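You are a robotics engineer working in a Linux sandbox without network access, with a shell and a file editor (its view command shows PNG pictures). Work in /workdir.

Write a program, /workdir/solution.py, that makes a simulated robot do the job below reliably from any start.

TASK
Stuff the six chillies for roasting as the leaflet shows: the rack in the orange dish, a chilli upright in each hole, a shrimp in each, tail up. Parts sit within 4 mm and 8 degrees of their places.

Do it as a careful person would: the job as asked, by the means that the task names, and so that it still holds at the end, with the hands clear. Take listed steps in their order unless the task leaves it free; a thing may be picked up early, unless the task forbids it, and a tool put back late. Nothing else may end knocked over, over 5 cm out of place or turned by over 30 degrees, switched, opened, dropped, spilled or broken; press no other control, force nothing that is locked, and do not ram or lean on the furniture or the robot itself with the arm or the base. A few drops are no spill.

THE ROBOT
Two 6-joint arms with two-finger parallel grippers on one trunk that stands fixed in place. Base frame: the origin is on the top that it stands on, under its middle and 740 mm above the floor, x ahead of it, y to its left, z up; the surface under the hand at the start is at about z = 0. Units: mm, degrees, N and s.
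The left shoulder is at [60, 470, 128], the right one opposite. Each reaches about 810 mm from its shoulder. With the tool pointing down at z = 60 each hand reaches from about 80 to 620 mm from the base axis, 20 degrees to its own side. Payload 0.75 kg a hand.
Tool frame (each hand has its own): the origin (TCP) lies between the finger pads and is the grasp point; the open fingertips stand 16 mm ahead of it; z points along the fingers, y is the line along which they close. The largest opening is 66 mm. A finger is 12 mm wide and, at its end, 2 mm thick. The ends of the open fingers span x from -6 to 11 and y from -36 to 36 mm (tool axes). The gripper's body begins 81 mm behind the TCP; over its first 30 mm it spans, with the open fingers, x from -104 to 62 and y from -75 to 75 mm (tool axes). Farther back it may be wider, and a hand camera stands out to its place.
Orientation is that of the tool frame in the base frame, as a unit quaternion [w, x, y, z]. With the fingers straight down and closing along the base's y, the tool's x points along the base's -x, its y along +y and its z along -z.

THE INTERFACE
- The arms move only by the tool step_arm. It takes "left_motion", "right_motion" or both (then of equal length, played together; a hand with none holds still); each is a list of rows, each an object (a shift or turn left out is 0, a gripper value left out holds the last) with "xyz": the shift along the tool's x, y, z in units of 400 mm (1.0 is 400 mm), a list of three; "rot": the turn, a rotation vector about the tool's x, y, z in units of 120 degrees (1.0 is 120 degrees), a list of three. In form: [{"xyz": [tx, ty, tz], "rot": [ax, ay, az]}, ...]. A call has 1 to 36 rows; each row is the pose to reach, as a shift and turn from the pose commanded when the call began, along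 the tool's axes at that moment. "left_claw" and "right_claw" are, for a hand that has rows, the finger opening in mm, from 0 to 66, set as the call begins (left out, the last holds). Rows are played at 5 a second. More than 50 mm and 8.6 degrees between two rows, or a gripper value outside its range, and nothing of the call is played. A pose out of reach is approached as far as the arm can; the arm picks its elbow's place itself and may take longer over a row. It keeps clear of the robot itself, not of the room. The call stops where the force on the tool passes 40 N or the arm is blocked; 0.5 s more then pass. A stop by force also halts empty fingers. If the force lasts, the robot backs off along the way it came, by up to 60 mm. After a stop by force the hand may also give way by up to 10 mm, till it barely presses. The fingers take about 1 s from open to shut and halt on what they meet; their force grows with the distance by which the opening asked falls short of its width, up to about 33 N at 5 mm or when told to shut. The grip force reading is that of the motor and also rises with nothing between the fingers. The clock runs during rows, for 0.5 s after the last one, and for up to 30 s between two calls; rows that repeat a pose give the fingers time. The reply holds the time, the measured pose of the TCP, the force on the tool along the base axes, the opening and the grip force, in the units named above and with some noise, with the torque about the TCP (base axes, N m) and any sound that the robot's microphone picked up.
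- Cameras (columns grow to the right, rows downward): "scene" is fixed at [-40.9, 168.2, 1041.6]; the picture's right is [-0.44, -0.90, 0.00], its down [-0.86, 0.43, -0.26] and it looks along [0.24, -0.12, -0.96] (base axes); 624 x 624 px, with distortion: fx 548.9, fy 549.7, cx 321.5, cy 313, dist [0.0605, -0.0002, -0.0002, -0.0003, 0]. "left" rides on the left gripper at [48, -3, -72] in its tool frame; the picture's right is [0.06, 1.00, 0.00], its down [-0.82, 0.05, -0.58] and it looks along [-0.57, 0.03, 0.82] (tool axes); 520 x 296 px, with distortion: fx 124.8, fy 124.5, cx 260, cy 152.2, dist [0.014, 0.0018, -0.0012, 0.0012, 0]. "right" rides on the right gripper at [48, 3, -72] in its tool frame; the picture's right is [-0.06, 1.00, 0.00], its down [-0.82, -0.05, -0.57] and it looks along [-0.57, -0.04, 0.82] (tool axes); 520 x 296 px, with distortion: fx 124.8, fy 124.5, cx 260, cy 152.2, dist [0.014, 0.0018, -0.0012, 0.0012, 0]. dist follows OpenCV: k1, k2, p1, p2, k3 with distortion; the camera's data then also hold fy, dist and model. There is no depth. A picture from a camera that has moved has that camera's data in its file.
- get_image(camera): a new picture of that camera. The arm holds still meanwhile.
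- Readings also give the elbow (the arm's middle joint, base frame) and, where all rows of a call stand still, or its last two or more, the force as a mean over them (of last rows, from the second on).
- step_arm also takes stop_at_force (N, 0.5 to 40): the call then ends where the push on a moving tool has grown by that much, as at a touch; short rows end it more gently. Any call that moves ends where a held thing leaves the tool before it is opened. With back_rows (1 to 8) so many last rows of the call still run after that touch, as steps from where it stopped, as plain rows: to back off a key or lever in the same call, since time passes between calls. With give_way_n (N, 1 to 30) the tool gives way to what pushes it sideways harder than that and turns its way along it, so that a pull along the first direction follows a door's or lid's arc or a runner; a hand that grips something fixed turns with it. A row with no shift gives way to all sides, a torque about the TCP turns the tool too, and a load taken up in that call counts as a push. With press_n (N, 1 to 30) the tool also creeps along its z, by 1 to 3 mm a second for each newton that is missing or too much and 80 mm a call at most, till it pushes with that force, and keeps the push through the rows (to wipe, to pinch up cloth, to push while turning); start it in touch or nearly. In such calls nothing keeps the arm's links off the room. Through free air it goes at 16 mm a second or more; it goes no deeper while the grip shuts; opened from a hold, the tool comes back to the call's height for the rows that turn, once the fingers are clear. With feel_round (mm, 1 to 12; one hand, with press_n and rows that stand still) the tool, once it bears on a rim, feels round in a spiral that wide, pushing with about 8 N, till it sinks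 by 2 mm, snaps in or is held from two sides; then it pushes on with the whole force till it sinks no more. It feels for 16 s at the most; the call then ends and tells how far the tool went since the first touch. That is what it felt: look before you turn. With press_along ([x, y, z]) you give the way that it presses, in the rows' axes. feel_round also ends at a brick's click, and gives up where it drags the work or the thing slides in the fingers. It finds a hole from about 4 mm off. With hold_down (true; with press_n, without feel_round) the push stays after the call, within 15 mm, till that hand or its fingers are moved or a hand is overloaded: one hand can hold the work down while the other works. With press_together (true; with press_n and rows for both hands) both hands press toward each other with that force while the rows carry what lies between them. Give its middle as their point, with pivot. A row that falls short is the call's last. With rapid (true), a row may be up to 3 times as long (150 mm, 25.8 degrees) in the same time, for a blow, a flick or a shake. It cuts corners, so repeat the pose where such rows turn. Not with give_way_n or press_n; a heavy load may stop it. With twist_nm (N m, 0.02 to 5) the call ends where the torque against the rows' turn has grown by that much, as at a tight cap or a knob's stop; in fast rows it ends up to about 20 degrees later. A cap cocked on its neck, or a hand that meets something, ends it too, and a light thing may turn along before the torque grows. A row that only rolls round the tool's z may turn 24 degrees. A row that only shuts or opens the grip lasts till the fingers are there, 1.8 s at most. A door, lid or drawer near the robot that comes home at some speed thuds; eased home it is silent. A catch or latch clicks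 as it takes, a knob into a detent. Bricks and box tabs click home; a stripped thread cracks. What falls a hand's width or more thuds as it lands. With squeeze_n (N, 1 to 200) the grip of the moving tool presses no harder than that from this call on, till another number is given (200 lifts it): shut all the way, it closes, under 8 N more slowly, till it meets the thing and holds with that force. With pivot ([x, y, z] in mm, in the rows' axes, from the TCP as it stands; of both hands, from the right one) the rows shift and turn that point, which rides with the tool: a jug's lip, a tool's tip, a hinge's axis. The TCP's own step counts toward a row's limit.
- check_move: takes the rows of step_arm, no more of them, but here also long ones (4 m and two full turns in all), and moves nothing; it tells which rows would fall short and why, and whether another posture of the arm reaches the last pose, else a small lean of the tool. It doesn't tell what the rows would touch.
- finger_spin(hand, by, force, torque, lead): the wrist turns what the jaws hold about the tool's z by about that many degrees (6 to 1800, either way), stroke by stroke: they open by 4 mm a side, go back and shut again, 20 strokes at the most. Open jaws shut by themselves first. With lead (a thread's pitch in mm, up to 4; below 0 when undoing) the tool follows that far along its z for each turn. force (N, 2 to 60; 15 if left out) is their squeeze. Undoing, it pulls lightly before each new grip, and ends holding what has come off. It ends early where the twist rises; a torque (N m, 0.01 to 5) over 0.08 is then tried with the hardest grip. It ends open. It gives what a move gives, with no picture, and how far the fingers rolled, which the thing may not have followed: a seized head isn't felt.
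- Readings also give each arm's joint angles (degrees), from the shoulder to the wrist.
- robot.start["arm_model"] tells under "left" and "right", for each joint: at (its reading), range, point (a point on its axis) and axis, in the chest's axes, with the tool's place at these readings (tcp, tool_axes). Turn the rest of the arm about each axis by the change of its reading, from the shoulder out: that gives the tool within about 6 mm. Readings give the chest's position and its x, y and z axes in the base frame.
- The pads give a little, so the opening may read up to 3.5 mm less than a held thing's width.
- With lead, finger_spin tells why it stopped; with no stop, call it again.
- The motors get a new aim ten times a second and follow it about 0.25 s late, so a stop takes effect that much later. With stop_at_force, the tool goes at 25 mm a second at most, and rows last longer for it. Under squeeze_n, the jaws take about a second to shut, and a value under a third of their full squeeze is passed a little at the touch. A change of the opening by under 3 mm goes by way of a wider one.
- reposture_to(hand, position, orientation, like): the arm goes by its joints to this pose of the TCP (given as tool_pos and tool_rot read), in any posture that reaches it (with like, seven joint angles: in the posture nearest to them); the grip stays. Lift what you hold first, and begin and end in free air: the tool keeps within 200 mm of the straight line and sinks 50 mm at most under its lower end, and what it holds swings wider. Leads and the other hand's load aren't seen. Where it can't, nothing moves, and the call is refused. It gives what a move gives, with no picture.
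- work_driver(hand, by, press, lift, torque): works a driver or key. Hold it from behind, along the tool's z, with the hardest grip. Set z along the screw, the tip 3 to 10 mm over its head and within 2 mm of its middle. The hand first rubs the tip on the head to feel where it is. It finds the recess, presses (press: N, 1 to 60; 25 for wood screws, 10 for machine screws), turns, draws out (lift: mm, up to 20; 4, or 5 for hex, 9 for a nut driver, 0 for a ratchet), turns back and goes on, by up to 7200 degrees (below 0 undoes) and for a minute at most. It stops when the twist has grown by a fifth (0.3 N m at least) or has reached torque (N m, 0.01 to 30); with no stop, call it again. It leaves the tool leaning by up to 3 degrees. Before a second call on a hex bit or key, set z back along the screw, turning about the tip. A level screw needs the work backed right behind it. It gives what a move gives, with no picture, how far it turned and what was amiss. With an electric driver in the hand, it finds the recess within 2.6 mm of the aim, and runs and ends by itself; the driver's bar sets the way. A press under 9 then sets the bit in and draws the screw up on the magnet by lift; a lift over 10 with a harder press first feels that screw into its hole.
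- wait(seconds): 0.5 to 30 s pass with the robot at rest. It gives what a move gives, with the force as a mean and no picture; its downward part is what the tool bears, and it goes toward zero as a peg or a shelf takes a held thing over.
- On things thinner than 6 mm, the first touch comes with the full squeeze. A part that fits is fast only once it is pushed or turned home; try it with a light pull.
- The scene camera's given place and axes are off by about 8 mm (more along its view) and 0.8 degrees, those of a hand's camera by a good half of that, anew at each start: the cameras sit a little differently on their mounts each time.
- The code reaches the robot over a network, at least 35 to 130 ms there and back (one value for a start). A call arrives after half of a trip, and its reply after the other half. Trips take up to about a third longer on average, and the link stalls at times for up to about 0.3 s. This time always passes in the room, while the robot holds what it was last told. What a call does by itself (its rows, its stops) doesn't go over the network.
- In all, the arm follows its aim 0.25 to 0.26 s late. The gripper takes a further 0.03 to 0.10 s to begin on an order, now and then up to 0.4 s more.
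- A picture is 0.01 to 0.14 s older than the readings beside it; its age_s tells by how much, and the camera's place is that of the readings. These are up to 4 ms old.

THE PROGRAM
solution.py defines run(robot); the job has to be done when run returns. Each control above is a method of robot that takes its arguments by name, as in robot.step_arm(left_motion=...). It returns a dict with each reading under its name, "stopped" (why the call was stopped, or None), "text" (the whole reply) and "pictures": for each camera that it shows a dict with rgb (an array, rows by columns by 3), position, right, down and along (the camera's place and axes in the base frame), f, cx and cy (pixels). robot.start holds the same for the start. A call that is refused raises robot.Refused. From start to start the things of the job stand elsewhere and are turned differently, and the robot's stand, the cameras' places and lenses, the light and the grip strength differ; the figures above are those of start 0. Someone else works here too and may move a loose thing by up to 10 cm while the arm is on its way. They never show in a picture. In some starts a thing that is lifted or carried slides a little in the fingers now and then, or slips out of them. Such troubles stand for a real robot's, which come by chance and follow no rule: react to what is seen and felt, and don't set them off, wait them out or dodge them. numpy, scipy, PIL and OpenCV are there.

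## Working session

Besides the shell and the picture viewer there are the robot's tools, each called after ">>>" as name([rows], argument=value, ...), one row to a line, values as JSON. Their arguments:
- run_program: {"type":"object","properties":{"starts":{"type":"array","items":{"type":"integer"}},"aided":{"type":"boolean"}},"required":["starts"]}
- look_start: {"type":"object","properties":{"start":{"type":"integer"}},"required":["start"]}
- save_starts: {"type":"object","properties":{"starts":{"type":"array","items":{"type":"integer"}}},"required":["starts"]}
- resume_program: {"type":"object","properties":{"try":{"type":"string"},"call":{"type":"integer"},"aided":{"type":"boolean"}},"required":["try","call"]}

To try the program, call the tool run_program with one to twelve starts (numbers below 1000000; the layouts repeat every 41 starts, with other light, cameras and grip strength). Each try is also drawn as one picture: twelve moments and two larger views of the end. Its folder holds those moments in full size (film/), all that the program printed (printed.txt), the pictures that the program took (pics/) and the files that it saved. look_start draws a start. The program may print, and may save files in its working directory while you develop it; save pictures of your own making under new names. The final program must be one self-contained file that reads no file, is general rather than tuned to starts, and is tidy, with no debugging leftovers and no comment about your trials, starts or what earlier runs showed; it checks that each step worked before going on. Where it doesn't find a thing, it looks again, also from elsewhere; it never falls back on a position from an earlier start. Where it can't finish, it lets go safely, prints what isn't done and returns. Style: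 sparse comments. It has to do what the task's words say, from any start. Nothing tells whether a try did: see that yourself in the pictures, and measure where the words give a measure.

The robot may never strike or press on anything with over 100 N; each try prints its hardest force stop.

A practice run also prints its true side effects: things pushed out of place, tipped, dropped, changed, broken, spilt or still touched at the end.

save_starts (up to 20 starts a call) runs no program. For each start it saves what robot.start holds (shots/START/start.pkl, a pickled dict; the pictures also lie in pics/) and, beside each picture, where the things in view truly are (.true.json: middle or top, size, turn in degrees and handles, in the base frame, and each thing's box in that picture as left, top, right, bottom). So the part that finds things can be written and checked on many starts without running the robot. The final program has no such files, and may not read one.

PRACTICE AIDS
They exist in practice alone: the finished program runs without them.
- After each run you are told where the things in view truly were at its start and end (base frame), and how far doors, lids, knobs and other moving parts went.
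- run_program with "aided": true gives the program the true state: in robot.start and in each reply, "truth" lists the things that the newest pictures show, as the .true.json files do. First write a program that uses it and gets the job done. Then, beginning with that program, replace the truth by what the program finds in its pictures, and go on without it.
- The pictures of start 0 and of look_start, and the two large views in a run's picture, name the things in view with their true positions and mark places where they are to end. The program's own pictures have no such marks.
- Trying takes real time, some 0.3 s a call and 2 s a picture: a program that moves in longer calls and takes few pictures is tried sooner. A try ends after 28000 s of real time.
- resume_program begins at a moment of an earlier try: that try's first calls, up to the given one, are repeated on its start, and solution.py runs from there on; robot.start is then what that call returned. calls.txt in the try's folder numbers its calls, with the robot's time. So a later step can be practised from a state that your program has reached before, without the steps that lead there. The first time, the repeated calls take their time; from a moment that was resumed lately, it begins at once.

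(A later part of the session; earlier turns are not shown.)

```bash
cd /workdir; python3 -c "
import json,glob,pickle,numpy as np
for i in range(40):
    T={}
    for c in ['scene','left','right']:
        try:
            for t in json.load(open(f'shots/{i}/pics/000_{c}.true.json'))['things']:
                T[(t['name'],tuple(t['centre']))]=t
        except Exception as e: pass
    if not T: continue
    d=pickle.load(open(f'shots/{i}/start.pkl','rb'))
    s=f'{i:2d} '
    for (n,c),t in sorted(T.items()):
        if n in('roasting dish','chilli rack','shrimp board','chilli board'): s+=f'{n[-10:]} {c[0]:.0f},{c[1]:.0f},{t[\"yaw\"]:.0f} | '
        elif n not in ('hollow chilli','whole shrimp'): s+=str(t)
    s+=' ch '+str([int(t['yaw']) for (n,c),t in T.items() if n=='hollow chilli'])+' sh '+str([int(t['yaw']) for (n,c),t in T.items() if n=='whole shrimp'])
    print(s); print('    ',d['pictures']['scene']['position'],d['pictures']['scene']['f'],d['left_tool_pos'],d['right_tool_pos'], set(tuple(t['size']) for t in T.values() if t['name'] in ('hollow chilli','whole shrimp','chilli rack','roasting dish')))
"
```

```text
 0 illi board 281,414,-84 | hilli rack 433,66,-85 | sting dish 235,115,-82 | rimp board 259,-208,-103 |  ch [-141, -155, -158, -144, -142, -153] sh [175, 161, 158, 172, 174, 163]
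     [ -40.9  168.2 1041.6] 548.9 [310.0, 329.0, 280.5] [287.8, -18.4, 210.0] {(34.0, 33.0, 72.0), (53.0, 17.0, 64.0), (228.0, 134.0, 26.0), (186.0, 116.0, 70.0)}
 1 illi board 316,378,-103 | {'name': 'chilli leaflet', 'centre': [575.0, 70.0, 133.0], 'size': [420.0, 193.0, 265.0], 'yaw': -90.0, 'tilt': 0, 'foot_top_z': [0.0, 265.0], 'box': [214, 147, 444, 311]}hilli rack 395,74,-91 | sting dish 212,68,67 |  ch [-160, -174, -177, -163, -161, -172] sh [-163, -177, -180, -166, -164, -175]
     [-711.3 1608.4 1374.1] 842.1 [335.1, 249.7, 243.6] [348.7, -57.7, 210.1] {(34.0, 33.0, 72.0), (53.0, 17.0, 64.0), (228.0, 134.0, 26.0), (186.0, 116.0, 70.0)}
 2 illi board 310,340,-110 | hilli rack 418,41,-99 | sting dish 250,39,-91 | rimp board 265,-306,-78 |  ch [-168, 178, 175, -171, -169, -180] sh [-160, -174, -177, -163, -161, -172]
     [-313.7 -979.4 1383.9] 842.1 [370.9, 191.0, 211.4] [326.6, -132.1, 211.4] {(34.0, 33.0, 72.0), (53.0, 17.0, 64.0), (228.0, 134.0, 26.0), (186.0, 116.0, 70.0)}
 3 illi board 253,398,-95 | hilli rack 442,82,-89 | sting dish 273,72,-105 | rimp board 343,-239,-88 |  ch [-152, -166, -169, -155, -153, -164] sh [-170, 176, 173, -173, -171, 178]
     [-263.3 -475.2  814.5] 563.0 [289.3, 203.8, 300.5] [397.2, -469.8, 295.7] {(34.0, 33.0, 72.0), (53.0, 17.0, 64.0), (228.0, 134.0, 26.0), (186.0, 116.0, 70.0)}
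 4 illi board 295,333,-72 | hilli rack 429,18,-88 | sting dish 262,23,-102 | rimp board 335,-312,-81 |  ch [-129, -143, -146, -132, -130, -141] sh [-163, -177, 180, -166, -164, -175]
     [ -33.8  813.6 1131.2] 819.6 [326.6, 132.3, 210.8] [334.0, -112.6, 210.1] {(34.0, 33.0, 72.0), (53.0, 17.0, 64.0), (228.0, 134.0, 26.0), (186.0, 116.0, 70.0)}
 5 illi board 333,405,-86 | hilli rack 423,94,-102 | sting dish 216,123,-112 | rimp board 244,-184,-102 |  ch [-144, -158, -161, -147, -145, -156] sh [176, 162, 159, 173, 175, 164]
     [ -588.8 -1318.6  1542.9] 842.1 [334.4, 402.0, 320.4] [288.6, -12.8, 210.5] {(34.0, 33.0, 72.0), (53.0, 17.0, 64.0), (228.0, 134.0, 26.0), (186.0, 116.0, 70.0)}
 6 illi board 320,432,-102 | hilli rack 429,90,-78 | sting dish 266,116,-91 | rimp board 257,-207,-113 |  ch [-159, -173, -176, -162, -160, -171] sh [165, 151, 148, 162, 164, 153]
     [-254.5  828.9 1087. ] 826.7 [319.5, 269.9, 291.3] [289.0, 0.1, 209.2] {(34.0, 33.0, 72.0), (53.0, 17.0, 64.0), (228.0, 134.0, 26.0), (186.0, 116.0, 70.0)}
 7 illi board 357,283,-85 | hilli rack 450,-40,-88 | sting dish 302,-41,91 | rimp board 344,-346,-103 |  ch [-143, -157, -160, -146, -144, -155] sh [175, 161, 158, 172, 174, 163]
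     [ -910.1 -1436.5  1324.2] 842.1 [342.6, 81.7, 211.0] [365.2, -201.1, 211.4] {(34.0, 33.0, 72.0), (53.0, 17.0, 64.0), (228.0, 134.0, 26.0), (186.0, 116.0, 70.0)}
 8 illi board 225,242,-118 | hilli rack 451,-63,-88 | sting dish 285,-78,-79 | rimp board 314,-417,-109 |  ch [-175, 171, 168, -178, -176, 173] sh [169, 155, 152, 166, 168, 157]
     [ -563.9 -1298.6  1019.5] 842.1 [288.5, 1.2, 209.2] [335.6, -296.5, 245.3] {(34.0, 33.0, 72.0), (53.0, 17.0, 64.0), (228.0, 134.0, 26.0), (186.0, 116.0, 70.0)}
 9 illi board 271,283,-101 | hilli rack 394,-25,91 | sting dish 211,-23,-95 | rimp board 307,-337,-99 |  ch [-159, -173, -176, -162, -160, -171] sh [179, 165, 162, 176, 178, 167]
     [-373.6  528.9  627.5] 630.3 [332.9, 115.8, 210.2] [291.5, -198.5, 292.8] {(34.0, 33.0, 72.0), (53.0, 17.0, 64.0), (228.0, 134.0, 26.0), (186.0, 116.0, 70.0)}
10 illi board 241,224,-76 | hilli rack 390,-95,-94 | sting dish 178,-76,-98 | rimp board 303,-410,-68 |  ch [-134, -148, -151, -137, -135, -146] sh [-150, -164, -167, -153, -151, -162]
     [-183.5 -690.8  735.4] 542.6 [350.6, 35.3, 211.6] [358.9, -311.8, 235.4] {(34.0, 33.0, 72.0), (53.0, 17.0, 64.0), (228.0, 134.0, 26.0), (186.0, 116.0, 70.0)}
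11 illi board 339,298,-81 | hilli rack 411,-13,-100 | sting dish 247,16,-94 | rimp board 281,-316,-92 |  ch [-138, -152, -155, -141, -139, -150] sh [-174, 172, 169, -177, -175, 174]
     [ -84.5  699.9 1167.6] 842.1 [324.8, 136.1, 210.4] [322.6, -143.1, 264.9] {(34.0, 33.0, 72.0), (53.0, 17.0, 64.0), (228.0, 134.0, 26.0), (186.0, 116.0, 70.0)}
12 illi board 286,433,-66 | hilli rack 426,137,-84 | sting dish 200,120,-92 | rimp board 217,-198,-69 |  ch [-123, -137, -140, -126, -124, -135] sh [-151, -165, -168, -154, -152, -163]
     [-201.7 -378.9  978.3] 723.9 [359.2, 370.2, 306.0] [395.7, -469.7, 203.6] {(34.0, 33.0, 72.0), (53.0, 17.0, 64.0), (228.0, 134.0, 26.0), (186.0, 116.0, 70.0)}
13 illi board 314,339,-70 | {'name': 'chilli leaflet', 'centre': [613.0, 128.0, 133.0], 'size': [420.0, 193.0, 265.0], 'yaw': -89.0, 'tilt': 0, 'foot_top_z': [0.0, 265.0], 'box': [259, 162, 420, 289]}hilli rack 359,-24,-97 | sting dish 188,21,-99 |  ch [-128, -142, -145, -131, -129, -140] sh [172, 158, 155, 169, 171, 160]
     [-252.  1089.  1401.2] 842.1 [318.5, 151.4, 257.5] [278.2, -77.8, 251.5] {(34.0, 33.0, 72.0), (53.0, 17.0, 64.0), (228.0, 134.0, 26.0), (186.0, 116.0, 70.0)}
14 illi board 327,314,-87 | hilli rack 450,10,-88 | sting dish 300,11,-93 | rimp board 280,-287,-100 |  ch [-144, -158, -161, -147, -145, -156] sh [178, 164, 161, 175, 177, 166]
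     [-210.7 -855.8 1500.8] 842.1 [362.2, 207.0, 210.4] [263.8, -115.5, 210.9] {(34.0, 33.0, 72.0), (53.0, 17.0, 64.0), (228.0, 134.0, 26.0), (186.0, 116.0, 70.0)}
15 illi board 317,419,-98 | hilli rack 440,152,-93 | sting dish 216,122,70 | rimp board 240,-206,-102 |  ch [-155, -169, -172, -158, -156, -167] sh [176, 162, 159, 173, 175, 164]
     [ 23.8 661.9 860.2] 558.6 [288.0, 303.9, 314.6] [288.1, -19.3, 210.7] {(34.0, 33.0, 72.0), (53.0, 17.0, 64.0), (228.0, 134.0, 26.0), (186.0, 116.0, 70.0)}
16 illi board 329,324,-81 | hilli rack 417,46,-80 | sting dish 245,36,-94 | rimp board 246,-243,-88 |  ch [-138, -152, -155, -141, -139, -150] sh [-170, 176, 173, -173, -171, 178]
     [-697.4 1103.1  995.8] 842.1 [316.7, 155.7, 263.3] [277.1, -80.1, 260.7] {(34.0, 33.0, 72.0), (53.0, 17.0, 64.0), (228.0, 134.0, 26.0), (186.0, 116.0, 70.0)}
17 {'name': 'chilli leaflet', 'centre': [572.0, 67.0, 133.0], 'size': [420.0, 193.0, 265.0], 'yaw': -91.0, 'tilt': 0, 'foot_top_z': [0.0, 265.0], 'box': [204, 150, 409, 300]}hilli rack 385,44,-95 | sting dish 216,76,-86 | rimp board 189,-237,-96 |  ch [-147, -161, -164, -150, -148, -159] sh [-178, 168, 165, 179, -179, 170]
     [-391.3 -702.1 1004.7] 842.1 [296.2, 193.0, 305.6] [349.9, -44.0, 209.0] {(34.0, 33.0, 72.0), (53.0, 17.0, 64.0), (228.0, 134.0, 26.0), (186.0, 116.0, 70.0)}
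18 illi board 297,301,-79 | hilli rack 439,29,-83 | sting dish 270,15,-95 | rimp board 359,-284,-82 |  ch [-136, -150, -153, -139, -137, -148] sh [-164, -178, 179, -167, -165, -176]
     [ -196.2 -1094.2  1307.7] 842.1 [331.1, 120.1, 231.1] [334.0, -112.7, 210.0] {(34.0, 33.0, 72.0), (53.0, 17.0, 64.0), (228.0, 134.0, 26.0), (186.0, 116.0, 70.0)}
19 illi board 301,334,-92 | hilli rack 452,16,-89 | sting dish 284,31,-96 | rimp board 245,-282,-95 |  ch [-149, -163, -166, -152, -150, -161] sh [-177, 169, 166, -180, -178, 171]
     [-637.7 1491.3 1483. ] 842.1 [388.2, 227.0, 211.5] [344.8, -76.1, 210.1] {(34.0, 33.0, 72.0), (53.0, 17.0, 64.0), (228.0, 134.0, 26.0), (186.0, 116.0, 70.0)}
20 illi board 264,286,-97 | hilli rack 450,10,-88 | sting dish 299,9,-93 | rimp board 304,-311,-83 |  ch [-154, -168, -171, -157, -155, -166] sh [-165, -179, 178, -168, -166, -177]
     [-416.6 -910.2 1371. ] 842.1 [373.6, 183.7, 210.5] [271.5, -96.5, 210.6] {(34.0, 33.0, 72.0), (53.0, 17.0, 64.0), (228.0, 134.0, 26.0), (186.0, 116.0, 70.0)}
21 illi board 297,315,-112 | hilli rack 446,24,-89 | sting dish 265,18,-92 | rimp board 335,-307,-104 |  ch [-169, 177, 174, -172, -170, 179] sh [174, 160, 157, 171, 173, 162]
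     [-406.2  913.2 1419.6] 842.1 [307.4, 174.9, 286.8] [323.6, -138.5, 210.7] {(34.0, 33.0, 72.0), (53.0, 17.0, 64.0), (228.0, 134.0, 26.0), (186.0, 116.0, 70.0)}
22 illi board 216,220,-77 | hilli rack 441,-60,-94 | sting dish 234,-78,-13 | rimp board 297,-384,-82 |  ch [-134, -148, -151, -137, -135, -146] sh [-164, -178, 179, -167, -165, -176]
     [ -481.5 -1025.9  1324.7] 842.1 [287.8, 4.3, 210.2] [302.9, -287.3, 284.8] {(34.0, 33.0, 72.0), (53.0, 17.0, 64.0), (228.0, 134.0, 26.0), (186.0, 116.0, 70.0)}
23 illi board 326,347,-106 | hilli rack 446,-6,-87 | sting dish 288,11,-90 | rimp board 292,-310,-76 |  ch [-164, -178, 179, -167, -165, -176] sh [-158, -172, -175, -161, -159, -170]
     [ -614.9 -1112.4  1036.5] 842.1 [378.4, 174.5, 210.6] [318.3, -151.2, 211.1] {(34.0, 33.0, 72.0), (53.0, 17.0, 64.0), (228.0, 134.0, 26.0), (186.0, 116.0, 70.0)}
24 {'name': 'chilli leaflet', 'centre': [577.0, 73.0, 133.0], 'size': [420.0, 193.0, 265.0], 'yaw': -92.0, 'tilt': 0, 'foot_top_z': [0.0, 265.0], 'box': [216, 147, 447, 311]}hilli rack 383,48,-87 | sting dish 200,64,-101 | rimp board 261,-239,-76 |  ch [-135, -149, -152, -138, -136, -147] sh [-158, -172, -175, -161, -159, -170]
     [ -996.5 -1334.6  1263.5] 842.1 [298.5, 189.7, 293.9] [343.7, -78.3, 209.8] {(34.0, 33.0, 72.0), (53.0, 17.0, 64.0), (228.0, 134.0, 26.0), (186.0, 116.0, 70.0)}
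25 illi board 258,241,-88 | hilli rack 445,-106,-88 | sting dish 279,-83,-83 | rimp board 369,-397,-93 |  ch [-145, -159, -162, -148, -146, -157] sh [-175, 171, 168, -178, -176, 173]
     [-460.7 -995.7 1390.2] 842.1 [347.9, 54.8, 209.7] [352.0, -291.7, 286.1] {(34.0, 33.0, 72.0), (53.0, 17.0, 64.0), (228.0, 134.0, 26.0), (186.0, 116.0, 70.0)}
26 illi board 196,237,-57 | hilli rack 427,-130,-82 | sting dish 232,-81,-72 | rimp board 370,-403,-100 |  ch [-114, -128, -131, -117, -115, -126] sh [178, 164, 161, 175, 177, 166]
     [-558.8  727.6  877.2] 842.1 [345.6, 68.2, 210.3] [311.3, -278.8, 291.9] {(34.0, 33.0, 72.0), (53.0, 17.0, 64.0), (228.0, 134.0, 26.0), (186.0, 116.0, 70.0)}
27 illi board 274,336,-87 | {'name': 'chilli leaflet', 'centre': [596.0, -7.0, 133.0], 'size': [420.0, 193.0, 265.0], 'yaw': -97.0, 'tilt': 0, 'foot_top_z': [0.0, 265.0], 'box': [211, 156, 374, 278]}hilli rack 355,65,-101 | sting dish 175,28,-83 |  ch [-144, -158, -161, -147, -145, -156] sh [-166, 180, 177, -169, -167, -178]
     [ 48.2 595.2 856.4] 566.8 [372.1, 188.4, 211.8] [267.5, -108.0, 269.4] {(34.0, 33.0, 72.0), (53.0, 17.0, 64.0), (228.0, 134.0, 26.0), (186.0, 116.0, 70.0)}
28 illi board 342,338,-79 | hilli rack 422,-20,-87 | sting dish 252,14,-98 | rimp board 308,-316,-92 |  ch [-137, -151, -154, -140, -138, -149] sh [-174, 172, 169, -177, -175, 174]
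     [ -480.9 -1075.5  1210.4] 842.1 [325.4, 135.6, 231.8] [319.8, -146.4, 258.3] {(34.0, 33.0, 72.0), (53.0, 17.0, 64.0), (228.0, 134.0, 26.0), (186.0, 116.0, 70.0)}
29 illi board 360,408,-83 | hilli rack 407,95,61 | sting dish 164,132,-92 | rimp board 228,-201,-110 |  ch [-140, -154, -157, -143, -141, -152] sh [168, 154, 151, 165, 167, 156]
     [-374.  1340.5 1115.9] 842.1 [324.0, 357.6, 258.7] [289.1, 9.4, 213.0] {(34.0, 33.0, 72.0), (53.0, 17.0, 64.0), (228.0, 134.0, 26.0), (186.0, 116.0, 70.0)}
30 {'name': 'chilli leaflet', 'centre': [620.0, -77.0, 133.0], 'size': [420.0, 193.0, 265.0], 'yaw': -89.0, 'tilt': 0, 'foot_top_z': [0.0, 265.0], 'box': [166, 159, 387, 307]}hilli rack 428,7,-87 | sting dish 210,23,-143 | rimp board 328,-281,-79 |  ch [-155, -169, -172, -158, -156, -167] sh [-161, -175, -178, -164, -162, -173]
     [  67.8 -623.8  786.8] 614.2 [329.2, 126.3, 250.8] [340.7, -90.9, 210.6] {(34.0, 33.0, 72.0), (53.0, 17.0, 64.0), (228.0, 134.0, 26.0), (186.0, 116.0, 70.0)}
31 {'name': 'chilli leaflet', 'centre': [558.0, -38.0, 133.0], 'size': [420.0, 193.0, 265.0], 'yaw': -89.0, 'tilt': 0, 'foot_top_z': [0.0, 265.0], 'box': [257, 122, 461, 288]}hilli rack 381,-39,-91 | sting dish 182,-58,171 | rimp board 291,-324,-93 |  ch [-141, -155, -158, -144, -142, -153] sh [-175, 171, 168, -178, -176, 173]
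     [-296.3   46.4 1331.8] 840.1 [341.0, 88.1, 210.6] [348.3, -230.0, 240.3] {(34.0, 33.0, 72.0), (53.0, 17.0, 64.0), (228.0, 134.0, 26.0), (186.0, 116.0, 70.0)}
32 illi board 272,327,-87 | hilli rack 451,7,-88 | sting dish 285,15,-82 | rimp board 237,-284,-85 |  ch [-145, -159, -162, -148, -146, -157] sh [-167, 179, 176, -170, -168, -179]
     [ -407.2 -1010.9  1274.5] 842.1 [326.1, 134.3, 238.3] [335.8, -106.1, 209.9] {(34.0, 33.0, 72.0), (53.0, 17.0, 64.0), (228.0, 134.0, 26.0), (186.0, 116.0, 70.0)}
33 illi board 301,415,-97 | hilli rack 383,103,89 | sting dish 199,133,-85 | rimp board 177,-209,-92 |  ch [-154, -168, -171, -157, -155, -166] sh [-174, 172, 169, -177, -175, 174]
     [-619.1 1087.1 1248.6] 842.1 [354.8, 374.9, 239.0] [288.4, 0.7, 208.7] {(34.0, 33.0, 72.0), (53.0, 17.0, 64.0), (228.0, 134.0, 26.0), (186.0, 116.0, 70.0)}
34 illi board 347,405,-95 | hilli rack 409,120,79 | sting dish 237,116,-86 | rimp board 242,-195,-67 |  ch [-152, -166, -169, -155, -153, -164] sh [-149, -163, -166, -152, -150, -161]
     [-382.7  983.7 1441.7] 842.1 [354.9, 375.2, 311.9] [288.7, -5.9, 209.3] {(34.0, 33.0, 72.0), (53.0, 17.0, 64.0), (228.0, 134.0, 26.0), (186.0, 116.0, 70.0)}
35 illi board 269,314,-100 | hilli rack 439,33,-85 | sting dish 275,8,-90 | rimp board 321,-291,-72 |  ch [-157, -171, -174, -160, -158, -169] sh [-154, -168, -171, -157, -155, -166]
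     [ -552.  -1605.1  1326. ] 842.1 [322.0, 144.0, 257.5] [321.2, -146.6, 250.0] {(34.0, 33.0, 72.0), (53.0, 17.0, 64.0), (228.0, 134.0, 26.0), (186.0, 116.0, 70.0)}
36 illi board 266,424,-96 | hilli rack 443,119,-83 | sting dish 271,129,-97 | rimp board 199,-181,-82 |  ch [-153, -167, -170, -156, -154, -165] sh [-164, -178, 179, -167, -165, -176]
     [-100.  -536.8  918.9] 700.1 [307.3, 349.1, 332.4] [395.6, -469.5, 203.1] {(34.0, 33.0, 72.0), (53.0, 17.0, 64.0), (228.0, 134.0, 26.0), (186.0, 116.0, 70.0)}
37 illi board 275,408,-90 | hilli rack 450,110,-88 | sting dish 289,135,-91 | rimp board 234,-195,-71 |  ch [-148, -162, -165, -151, -149, -160] sh [-153, -167, -170, -156, -154, -165]
     [-211.2 1309.5 1222.1] 842.1 [314.9, 276.1, 280.6] [395.6, -470.0, 203.7] {(34.0, 33.0, 72.0), (53.0, 17.0, 64.0), (228.0, 134.0, 26.0), (186.0, 116.0, 70.0)}
38 illi board 306,423,-91 | hilli rack 393,110,-91 | sting dish 202,121,-118 | rimp board 223,-213,-72 |  ch [-149, -163, -166, -152, -150, -161] sh [-154, -168, -171, -157, -155, -166]
     [-396.6 -504.9  763.1] 810.0 [354.5, 453.1, 279.0] [395.3, -470.3, 203.5] {(34.0, 33.0, 72.0), (53.0, 17.0, 64.0), (228.0, 134.0, 26.0), (186.0, 116.0, 70.0)}
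39 illi board 334,335,-113 | hilli rack 432,55,-83 | sting dish 234,30,-81 | rimp board 340,-288,-67 |  ch [-170, 176, 173, -173, -171, 178] sh [-149, -163, -166, -152, -150, -161]
     [ -88.5 -886.4  982.4] 842.1 [315.6, 157.9, 243.7] [319.4, -150.4, 211.7] {(34.0, 33.0, 72.0), (53.0, 17.0, 64.0), (228.0, 134.0, 26.0), (186.0, 116.0, 70.0)}
```

View /workdir/runs/003_start12/pics/000_scene.png

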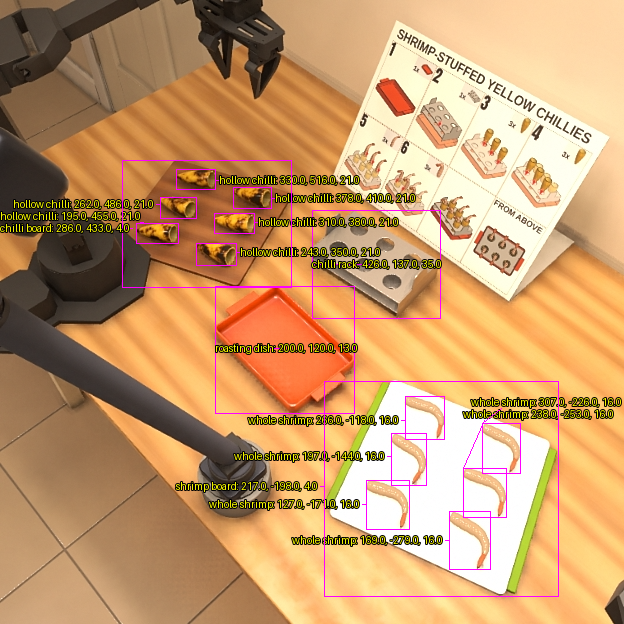

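```bash
cd /workdir; python3 -c "
import cv2, numpy as np
im=cv2.imread('shots/12/pics/000_scene.png')
print(im.shape)
c=im[10:330,290:600]
cv2.imwrite('v/a.png',cv2.resize(c,None,fx=4,fy=4,interpolation=cv2.INTER_CUBIC))
im=cv2.imread('shots/38/pics/000_scene.png')
cv2.imwrite('v/b.png',cv2.resize(im,None,fx=2,fy=2,interpolation=cv2.INTER_CUBIC))
"
```

```text
(624, 624, 3)
```

View /workdir/v/a.png

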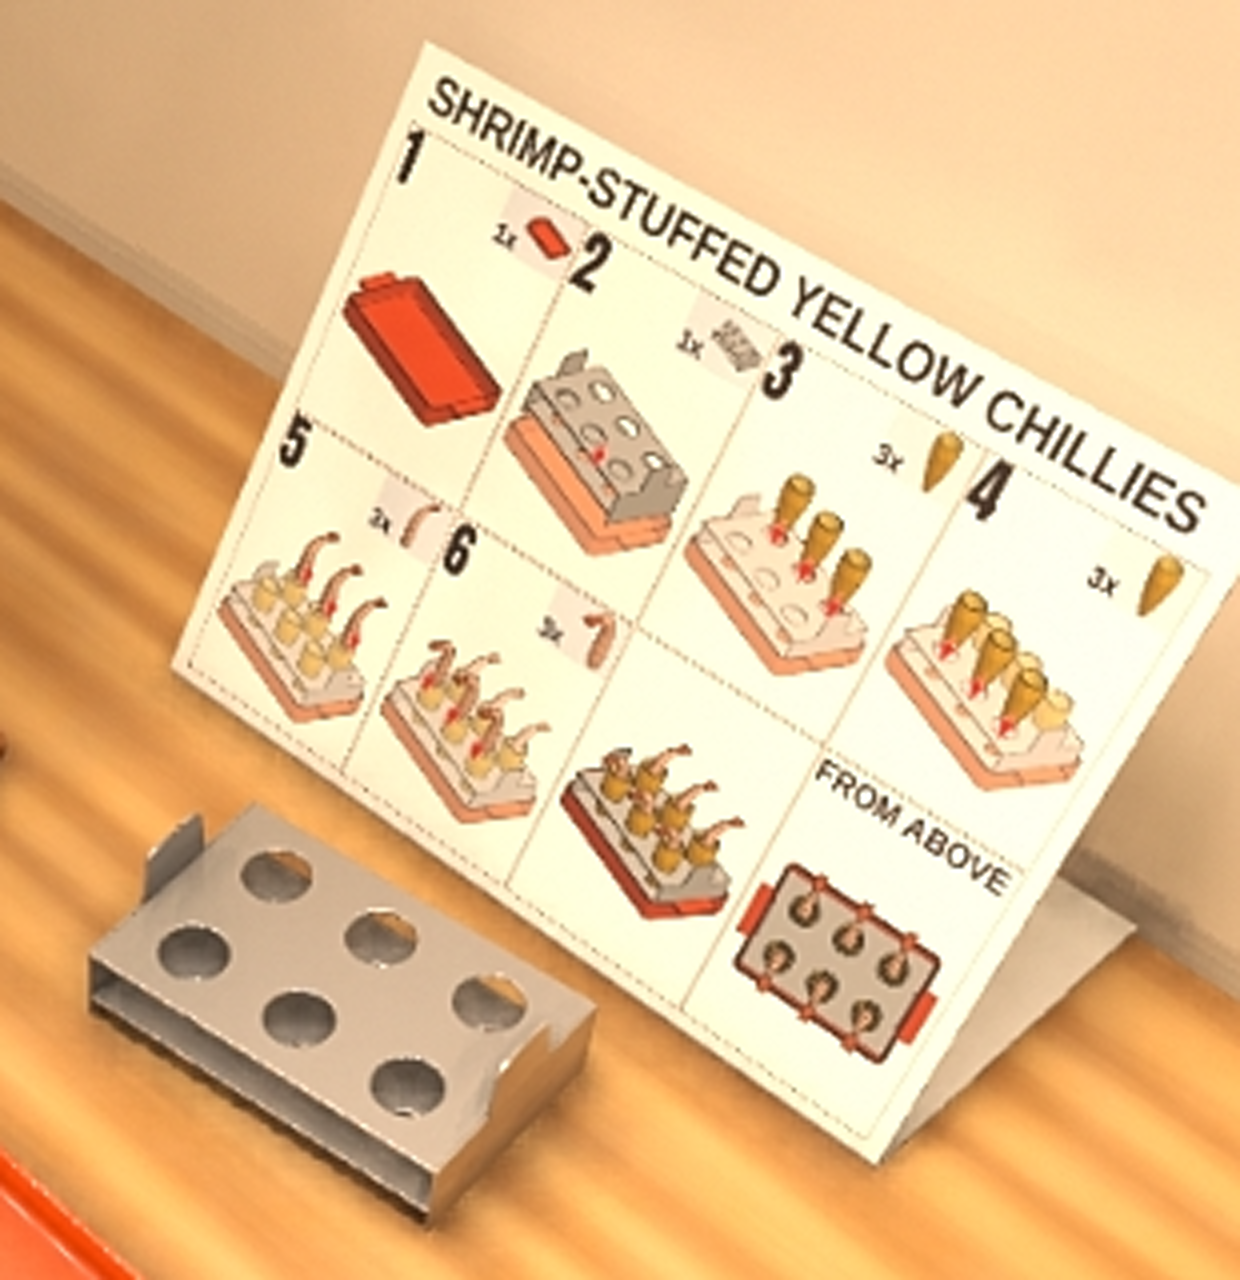

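View /workdir/v/b.png

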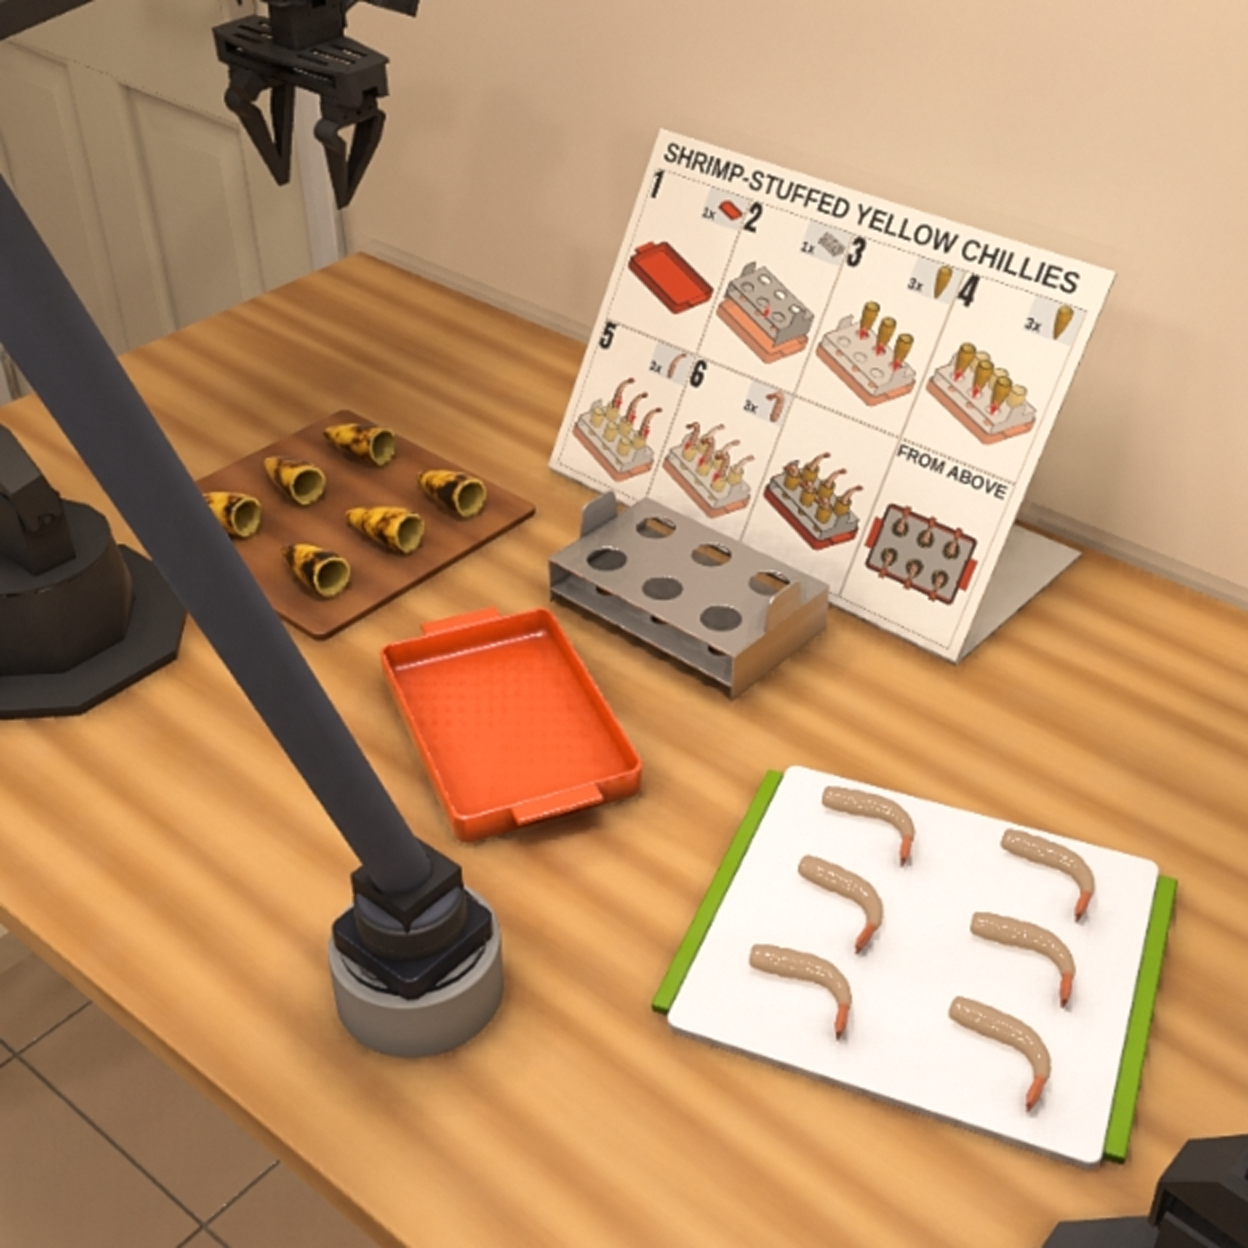

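```bash
cd /workdir; pip list 2>/dev/null | head -50; which gcc g++ cc; mkdir -p src dev
cat > src/kin.py <<'EOF'
import time

import cv2
import numpy as np
from scipy import ndimage
from scipy.optimize import least_squares
from scipy.spatial.transform import Rotation

UP = np.array([0.0, 0.0, 1.0])


# ---------------------------------------------------------------- geometry

def unit(v):
    v = np.asarray(v, float)
    return v / np.linalg.norm(v, axis=-1, keepdims=True)


def rot(vec_deg):
    return cv2.Rodrigues(np.radians(np.asarray(vec_deg, float)))[0]


def rotvec(R):
    return Rotation.from_matrix(R).as_rotvec(degrees=True)


def pose(R=None, p=(0, 0, 0)):
    T = np.eye(4)
    if R is not None:
        T[:3, :3] = R
    T[:3, 3] = p
    return T


def inv(T):
    return pose(T[:3, :3].T, -T[:3, :3].T @ T[:3, 3])


def apply(T, pts):
    return np.asarray(pts, float) @ T[:3, :3].T + T[:3, 3]


def shifted(T, d):
    return pose(T[:3, :3], T[:3, 3] + d)


def heading(deg):
    return np.array([np.cos(np.radians(deg)), np.sin(np.radians(deg)), 0.0])


def bearing(v):
    return float(np.degrees(np.arctan2(v[1], v[0])))


def wrap(deg, period=360.0):
    return (deg + period / 2) % period - period / 2


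def angle(a, b):
    return float(np.degrees(np.arccos(np.clip(unit(a) @ unit(b), -1, 1))))


def flat_pose(x, y, yaw, z=0.0):
    return pose(rot([0, 0, yaw]), [x, y, z])


def tool_axes(head, lean):
    """Fingers down, the tool's x along `head`, the fingers swung toward it by `lean`."""
    return rot([0, 0, head]) @ rot([0, -lean, 0]) @ np.diag([1.0, -1.0, -1.0])


def blend(A, B, s):
    turn = rotvec(A[:3, :3].T @ B[:3, :3])
    return pose(A[:3, :3] @ rot(turn * s), A[:3, 3] + (B[:3, 3] - A[:3, 3]) * s)


def gap(A, B):
    return np.linalg.norm(A[:3, 3] - B[:3, 3]), np.linalg.norm(rotvec(A[:3, :3].T @ B[:3, :3]))


# -------------------------------------------------------------- kinematics

UPPER, FORE, HAND, KINK = 305.9, 300.0, 199.7, 11.31
LIMITS = np.array([[-175, 175], [-104, 70], [2, 178], [-175, 175], [-105, 126], [-175, 175]], float)
FLANGE = np.array([[0, 0, 1], [0, 1, 0], [-1, 0, 0]], float)


class Chain:
    def __init__(self, side):
        s = 1.0 if side == "left" else -1.0
        self.shoulder = np.array([60.0, 470.0 * s, 128.0])
        self.signs = np.array([-s, 1, 1, -s, 1, -s])

    def frames(self, q):
        a = np.asarray(q, float) * self.signs
        R1 = rot([0, 0, a[0]])
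        elbow = self.shoulder + R1 @ rot([0, a[1] + KINK, 0]) @ [0, 0, UPPER]
        R3 = R1 @ rot([0, a[1] + a[2] - 90, 0])
        wrist = elbow + R3[:, 0] * FORE
        R6 = R3 @ rot([a[3], 0, 0]) @ rot([0, a[4], 0]) @ rot([a[5], 0, 0])
        return elbow, wrist, pose(R6 @ FLANGE, wrist + R6[:, 0] * HAND)

    def forward(self, q):
        return self.frames(q)[2]

    def solutions(self, T, margin=4.0):
        w = T[:3, 3] - T[:3, 2] * HAND - self.shoulder
        d = np.linalg.norm(w)
        if not 120 < d < UPPER + FORE - 8:
            return []
        bend = np.degrees(np.arccos((d * d - UPPER ** 2 - FORE ** 2) / (2 * UPPER * FORE)))
        inner = np.degrees(np.arccos((d * d + UPPER ** 2 - FORE ** 2) / (2 * d * UPPER)))
        a = [bearing(w), angle(w, UP) - inner - KINK, bend + KINK]
        M = (rot([0, 0, a[0]]) @ rot([0, a[1] + a[2] - 90, 0])).T @ T[:3, :3] @ FLANGE.T
        pitch = np.degrees(np.arccos(np.clip(M[0, 0], -1, 1)))
        r1 = np.degrees(np.arctan2(M[1, 0], -M[2, 0]))
        r2 = np.degrees(np.arctan2(M[0, 1], M[0, 2]))
        both = [a + [r1, pitch, r2], a + [wrap(r1 + 180), -pitch, wrap(r2 + 180)]]
        both = [np.array(q) * self.signs for q in both]
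        return [q for q in both if np.all(q > LIMITS[:, 0] + margin) and np.all(q < LIMITS[:, 1] - margin)]
EOF
python3 -c "
exec(open('src/kin.py').read())
import pickle
for i in range(0,40,4):
    d=pickle.load(open(f'shots/{i}/start.pkl','rb'))
    for s in ['left','right']:
        c=Chain(s); q=np.delete(d[s+'_joint angles'],2)
        T=pose(Rotation.from_quat(d[s+'_tool_rot'],scalar_first=True).as_matrix(),d[s+'_tool_pos'])
        F=c.forward(q)
        print(i,s,np.round(F[:3,3]-T[:3,3],1),np.round(gap(F,T)[1],2),np.round(c.solutions(T)[0]-q,2), d['chest position'])
"

```

```text
0 left [ 0.5 -0.7  0.1] 0.1 [-0.1  -0.17  0.18  0.04 -0.04 -0.01] [0.2, 0.1, 127.8]
0 right [0.2 0.4 0.2] 0.07 [ 0.01 -0.14  0.27 -0.05 -0.11 -0.03] [0.2, 0.1, 127.8]
4 left [ 0.2 -0.1  0. ] 0.12 [ 0.04 -0.1   0.14 -0.07 -0.12  0.1 ] [0.1, 0.1, 127.8]
4 right [ 0.3  0.  -0.7] 0.14 [ 0.04 -0.12  0.05 -0.04 -0.04  0.11] [0.1, 0.1, 127.8]
8 left [ 0.2 -0.1 -0.4] 0.14 [ 0.03 -0.24  0.35 -0.05 -0.24 -0.01] [0.1, 0.0, 128.0]
8 right [ 0.4 -0.1  0.1] 0.11 [ 0.01 -0.11  0.13  0.08 -0.1  -0.02] [0.1, 0.0, 128.0]
12 left [0.  0.  0.1] 0.09 [ 0.01 -0.03  0.05 -0.01 -0.06  0.09] [-0.1, -0.2, 128.0]
12 right [0.2 0.  0.3] 0.12 [-0.02 -0.03  0.09  0.02 -0.06  0.1 ] [-0.1, -0.2, 128.0]
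16 left [ 0.3 -0.2  0.1] 0.09 [ 0.06 -0.08  0.13 -0.09 -0.05  0.03] [0.1, -0.1, 128.0]
16 right [ 0.2  0.3 -0.4] 0.1 [ 0.02 -0.08  0.04 -0.03  0.02 -0.09] [0.1, -0.1, 128.0]
20 left [ 0.4 -0.4 -0.3] 0.07 [-0.02 -0.12  0.11  0.04  0.    0.03] [0.0, 0.1, 128.0]
20 right [-0.2  0.6 -0.6] 0.14 [-0.02 -0.14  0.08 -0.1  -0.02  0.03] [0.0, 0.1, 128.0]
24 left [ 0.1 -0.5 -0.4] 0.22 [-0.03 -0.21  0.2  -0.03 -0.18  0.07] [-0.1, 0.2, 127.8]
24 right [-0.4  0.3 -0. ] 0.11 [-0.01 -0.01  0.02 -0.11 -0.02 -0.06] [-0.1, 0.2, 127.8]
28 left [ 0.1 -0.5 -0.2] 0.13 [-0.01 -0.15  0.18 -0.07 -0.1   0.06] [-0.3, -0.1, 128.1]
28 right [0.1 0.1 0. ] 0.12 [ 0.04 -0.08  0.12 -0.1  -0.11 -0.  ] [-0.3, -0.1, 128.1]
32 left [ 0.4 -0.6 -0.3] 0.2 [ 0.03 -0.29  0.36 -0.07 -0.25  0.09] [-0.1, 0.0, 127.9]
32 right [0.2 0.2 0.1] 0.09 [ 0.02 -0.07  0.13 -0.06 -0.06  0.08] [-0.1, 0.0, 127.9]
36 left [ 0.2  0.  -0.1] 0.15 [-0.01 -0.11  0.09  0.04 -0.12  0.07] [0.1, 0.0, 127.9]
36 right [0.3 0.1 0.3] 0.01 [-0.01 -0.04  0.1   0.   -0.05 -0.03] [0.1, 0.0, 127.9]which: no gcc in (/usr/local/sbin:/usr/local/bin:/usr/sbin:/usr/bin:/sbin:/bin)
which: no g++ in (/usr/local/sbin:/usr/local/bin:/usr/sbin:/usr/bin:/sbin:/bin)
which: no cc in (/usr/local/sbin:/usr/local/bin:/usr/sbin:/usr/bin:/sbin:/bin)
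```

```bash
cd /workdir; cat > dev/explore_base.py <<'EOF'
import pickle
LOG = []
class A:
    def __init__(s, robot, side):
        s.r, s.side, s.chain = robot, side, Chain(side)
        s.take(robot.start); s.cmd = s.T.copy()
    def take(s, d):
        s.d = d
        s.T = pose(Rotation.from_quat(d[s.side+'_tool_rot'], scalar_first=True).as_matrix(), d[s.side+'_tool_pos'])
        s.q = np.delete(d[s.side+'_joint angles'], 2)
    def play(s, poses, **kw):
        for i in range(0, len(poses), 36):
            part = poses[i:i+36]
            rows = []
            for P in part:
                D = inv(s.cmd) @ P
                rows.append({'xyz': (D[:3,3]/400).tolist(), 'rot': (rotvec(D[:3,:3])/120).tolist()})
            t0=time.time()
            d = s.r.step_arm(**{s.side+'_motion': rows}, **kw)
            s.cmd = part[-1].copy(); s.take(d)
            LOG.append(('step', s.side, s.cmd.copy(), d))
            print(s.side, 'rows', len(rows), 't', d['t'], 'err', np.round(s.T[:3,3]-s.cmd[:3,3],1), np.round(rotvec(s.T[:3,:3]@s.cmd[:3,:3].T),1), 'F', d[s.side+'_force'], 'q', s.q, d['stopped'], 'pics', list(d.get('pictures',{})), 'real', round(time.time()-t0,2))
            if d['stopped']: print(d['text']); return d
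        return d
    def line(s, T, step=40, **kw):
        a, b = gap(s.cmd, T); n = int(max(1, np.ceil(a/step), np.ceil(b/8)))
        return s.play([blend(s.cmd, T, (i+1)/n) for i in range(n)], **kw)
    def joint(s, T, **kw):
        sol = s.chain.solutions(T)
        if not sol: print('no ik', T[:3,3]); return None
        q1 = min(sol, key=lambda q: np.abs(q-s.q).sum()); q0 = s.q
        dense = [s.chain.forward(q0+(q1-q0)*u) for u in np.linspace(0,1,200)]
        out=[]; last=s.cmd; lq=0
        for i,P in enumerate(dense):
            a,b=gap(last,P)
            if a>38 or b>7 or np.abs(q1-q0).max()*(i-lq)/199>10: out.append(P); last=P; lq=i
        out.append(T)
        print('minz', min(P[2,3] for P in dense))
        return s.play(out, **kw)
    def claw(s, w, n=5):
        return s.play([s.cmd]*n, **{s.side+'_claw': w})
    def pic(s, cam=None, tag=''):
        t0=time.time()
        d = s.r.get_image(camera=cam or s.side)
        LOG.append(('pic', cam or s.side, tag, d))
        print('pic', tag, d.get('t'), round(time.time()-t0,2))
        return d
def things(d, name): return [t for t in d['truth'] if t['name']==name]
def dump(): pickle.dump(LOG, open('log.pkl','wb'))
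EOF
cat > dev/e1.py <<'EOF'
def run(robot):
    import os
    print(os.getcwd(), os.listdir('.'), os.path.exists('/workdir/src/kin.py'))
    print(robot.start['truth'])
    L, R = A(robot,'left'), A(robot,'right')
    try:
        st = robot.start
        tr = st['truth'] if isinstance(st['truth'], list) else st['truth']
        d = L.claw(66, 2); print(d['text']); print(d.keys())
        d = L.pic(tag='first'); print(d['text']); print(d.keys())
        R.joint(pose(tool_axes(180,0),[300,-330,220]))
        L.joint(pose(tool_axes(180,0),[290,120,200])); L.pic(tag='mid')
        L.pic('scene')
        for w in (50,34,17,0):
            L.claw(w); L.pic(tag=f'claw{w}')
        L.claw(66)
        L.joint(pose(tool_axes(180,0),[400,137,120])); L.pic(tag='rack')
        L.joint(pose(tool_axes(90,10),[426,137,110])); L.pic(tag='rack')
        L.joint(pose(tool_axes(90,0),[200,120,110])); L.pic(tag='dish')
        L.joint(pose(tool_axes(90,35),[200,100,110])); L.pic(tag='dish')
        L.joint(pose(tool_axes(114,35),[290,400,150])); L.pic(tag='chillies')
        L.joint(pose(tool_axes(114,40),[315,365,70])); L.pic(tag='chilli')
        for dz in (-2,-2,-2,-2,-2,2,2,2,2,2):
            L.line(shifted(L.cmd,[0,0,dz]))
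        for dx in (-2,-2,-2,-2,-2,2,2,2,2,2):
            L.line(shifted(L.cmd,[dx,0,0]))
        L.joint(pose(tool_axes(114,40),[290,400,200]))
        R.joint(pose(tool_axes(180,0),[200,-200,130])); R.pic(tag='shrimps')
        R.joint(pose(tool_axes(111,40),[220,-200,130])); R.pic(tag='shrimps')
        R.joint(pose(tool_axes(111,40),[266,-130,60])); R.pic(tag='shrimp')
        R.pic('scene')
    finally:
        dump()
EOF
cat src/kin.py dev/explore_base.py dev/e1.py > solution.py
```

```text
(no output)
```

>>> run_program(starts=[12], aided=true)

```text
start 12: the program ran to its end; ended at 51 s after 55 calls; force stops 0; side effects: none; picture: runs/004_start12/film.png
truly, at the start (base frame, mm): roasting dish middle [200.0, 120.0, 13.0], turned -92.0 degrees; chilli rack middle [426.0, 137.0, 35.0], turned -84.0 degrees; hollow chilli middle [195.0, 455.0, 21.0], turned -123.0 degrees; whole shrimp middle [127.0, -171.0, 16.0], turned -151.0 degrees; hollow chilli middle [243.0, 350.0, 21.0], turned -137.0 degrees; whole shrimp middle [169.0, -279.0, 16.0], turned -165.0 degrees; hollow chilli middle [262.0, 486.0, 21.0], turned -140.0 degrees; whole shrimp middle [197.0, -144.0, 16.0], turned -168.0 degrees; hollow chilli middle [310.0, 380.0, 21.0], turned -126.0 degrees; whole shrimp middle [238.0, -253.0, 16.0], turned -154.0 degrees; hollow chilli middle [330.0, 516.0, 21.0], turned -124.0 degrees; whole shrimp middle [266.0, -118.0, 16.0], turned -152.0 degrees; hollow chilli middle [378.0, 410.0, 21.0], turned -135.0 degrees; whole shrimp middle [307.0, -226.0, 16.0], turned -163.0 degrees; chilli board middle [286.0, 433.0, 4.0], turned -66.0 degrees; shrimp board middle [217.0, -198.0, 4.0], turned -69.0 degrees
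truly, at the end (base frame, mm): roasting dish middle [200.0, 120.0, 13.0], turned -92.0 degrees; chilli rack middle [426.0, 137.0, 35.0], turned -84.0 degrees; hollow chilli middle [195.0, 455.0, 21.0], turned -123.0 degrees; whole shrimp middle [127.0, -171.0, 16.0], turned -151.0 degrees; hollow chilli middle [243.0, 350.0, 21.0], turned -137.0 degrees; whole shrimp middle [169.0, -279.0, 16.0], turned -165.0 degrees; hollow chilli middle [262.0, 486.0, 21.0], turned -140.0 degrees; whole shrimp middle [197.0, -144.0, 16.0], turned -168.0 degrees; hollow chilli middle [310.0, 380.0, 21.0], turned -126.0 degrees; whole shrimp middle [238.0, -253.0, 16.0], turned -154.0 degrees; hollow chilli middle [330.0, 516.0, 21.0], turned -124.0 degrees; whole shrimp middle [266.0, -118.0, 16.0], turned -152.0 degrees; hollow chilli middle [378.0, 410.0, 21.0], turned -135.0 degrees; whole shrimp middle [307.0, -226.0, 16.0], turned -163.0 degrees; shrimp board middle [217.0, -198.0, 4.0], turned -69.0 degrees; chilli board middle [286.0, 433.0, 4.0], turned -66.0 degrees
 1.1 -2.6] [ 0.3 -0.   0. ] F [-0.2, -0.2, 0.0] q [ 35.9  16.3 111.4 -18.9  88.6 -23.3] None pics [] real 1.66
left rows 1 t 34.6 err [-0.1  0.5 -3.4] [0.3 0.1 0.1] F [-0.4, 0.3, -1.6] q [ 35.9  16.3 111.1 -18.9  88.9 -23.4] None pics [] real 0.87
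left rows 1 t 35.4 err [-0.3  1.  -4.2] [0.5 0.4 0.2] F [0.5, 0.6, -1.7] q [ 35.9  16.3 111.1 -18.9  89.3 -23.6] None pics [] real 0.91
left rows 1 t 36.2 err [ 1.7  0.9 -4. ] [0.4 0.3 0. ] F [1.0, -0.7, -1.2] q [ 35.9  16.3 111.  -19.   89.4 -23.6] None pics [] real 0.78
left rows 1 t 37.0 err [ 3.2  0.3 -2.4] [ 0.2  0.  -0.1] F [1.7, -1.6, -1.4] q [ 36.   15.9 111.1 -18.9  89.4 -23.6] None pics [] real 0.9
left rows 1 t 37.8 err [ 2.8  0.2 -2.4] [ 0.4  0.1 -0. ] F [2.1, -1.9, -1.2] q [ 36.3  15.7 111.5 -18.9  89.4 -23.3] None pics [] real 0.83
left rows 1 t 38.5 err [ 2.7  0.6 -2.6] [ 0.5  0.1 -0. ] F [1.6, -1.4, -0.4] q [ 36.5  15.4 111.9 -18.8  89.4 -23.1] None pics [] real 0.83
left rows 1 t 39.3 err [ 2.   0.5 -2.6] [ 0.5  0.1 -0. ] F [2.5, -1.3, -0.9] q [ 36.7  15.1 112.4 -18.7  89.2 -22.9] None pics [] real 1.69
left rows 1 t 40.1 err [ 0.   0.5 -2.6] [ 0.5  0.1 -0. ] F [0.5, -1.5, -0.5] q [ 36.7  15.1 112.5 -18.7  89.2 -22.9] None pics [] real 0.85
left rows 1 t 40.9 err [-1.8  0.7 -2.5] [ 0.5  0.1 -0. ] F [0.4, -1.0, -0.8] q [ 36.6  15.1 112.5 -18.7  89.2 -22.9] None pics [] real 0.79
left rows 1 t 41.7 err [-1.1  1.2 -1.1] [ 0.3 -0.   0. ] F [0.4, 1.0, -0.7] q [ 36.3  15.1 112.  -18.7  89.3 -23.3] None pics [] real 0.86
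left rows 1 t 42.5 err [-1.2  0.5 -0.4] [-0.  -0.3  0.1] F [-1.2, 1.8, 0.4] q [ 36.2  15.1 111.7 -18.8  89.3 -23.4] None pics [] real 0.81
left rows 1 t 43.3 err [-1.2  0.4  1. ] [-0.  -0.4 -0.1] F [-1.3, 1.4, 0.1] q [ 36.   15.1 111.3 -18.9  89.4 -23.6] None pics [] real 0.77
minz 70.64499196457942
left rows 4 t 44.7 err [ 2.5 -2.1 -5.1] [ 0.3  0.5 -0. ] F [-0.6, -0.2, -1.0] q [ 33.6  -0.9 106.8 -21.4 108.7 -33.1] None pics [] real 1.23
minz 129.99999999999997
right rows 5 t 46.3 err [ 0.9 -1.9  1.8] [-0.3 -0.8 -0.1] F [-0.7, -0.2, 1.5] q [ 62.8  -7.4 117.2  -0.8  70.1  63.1] None pics [] real 2.41
pic shrimps None 0.96
minz 120.37830179642418
right rows 11 t 49.2 err [ 0.2 -0.6 -4.2] [-1.  -0.1  1. ] F [1.5, 1.5, 0.5] q [ 36.4 -11.3 131.9  46.1  58.1  79.5] None pics [] real 2.65
pic shrimps None 0.96
minz 60.0
right rows 3 t 50.5 err [ 1.5 -5.9 -3.6] [-1.1 -0.2  0.1] F [-2.3, -1.2, 0.2] q [ 40.6  10.1 122.1  53.7  47.5  72. ] None pics [] real 1.2
pic shrimp None 1.45
pic  None 1.43
```

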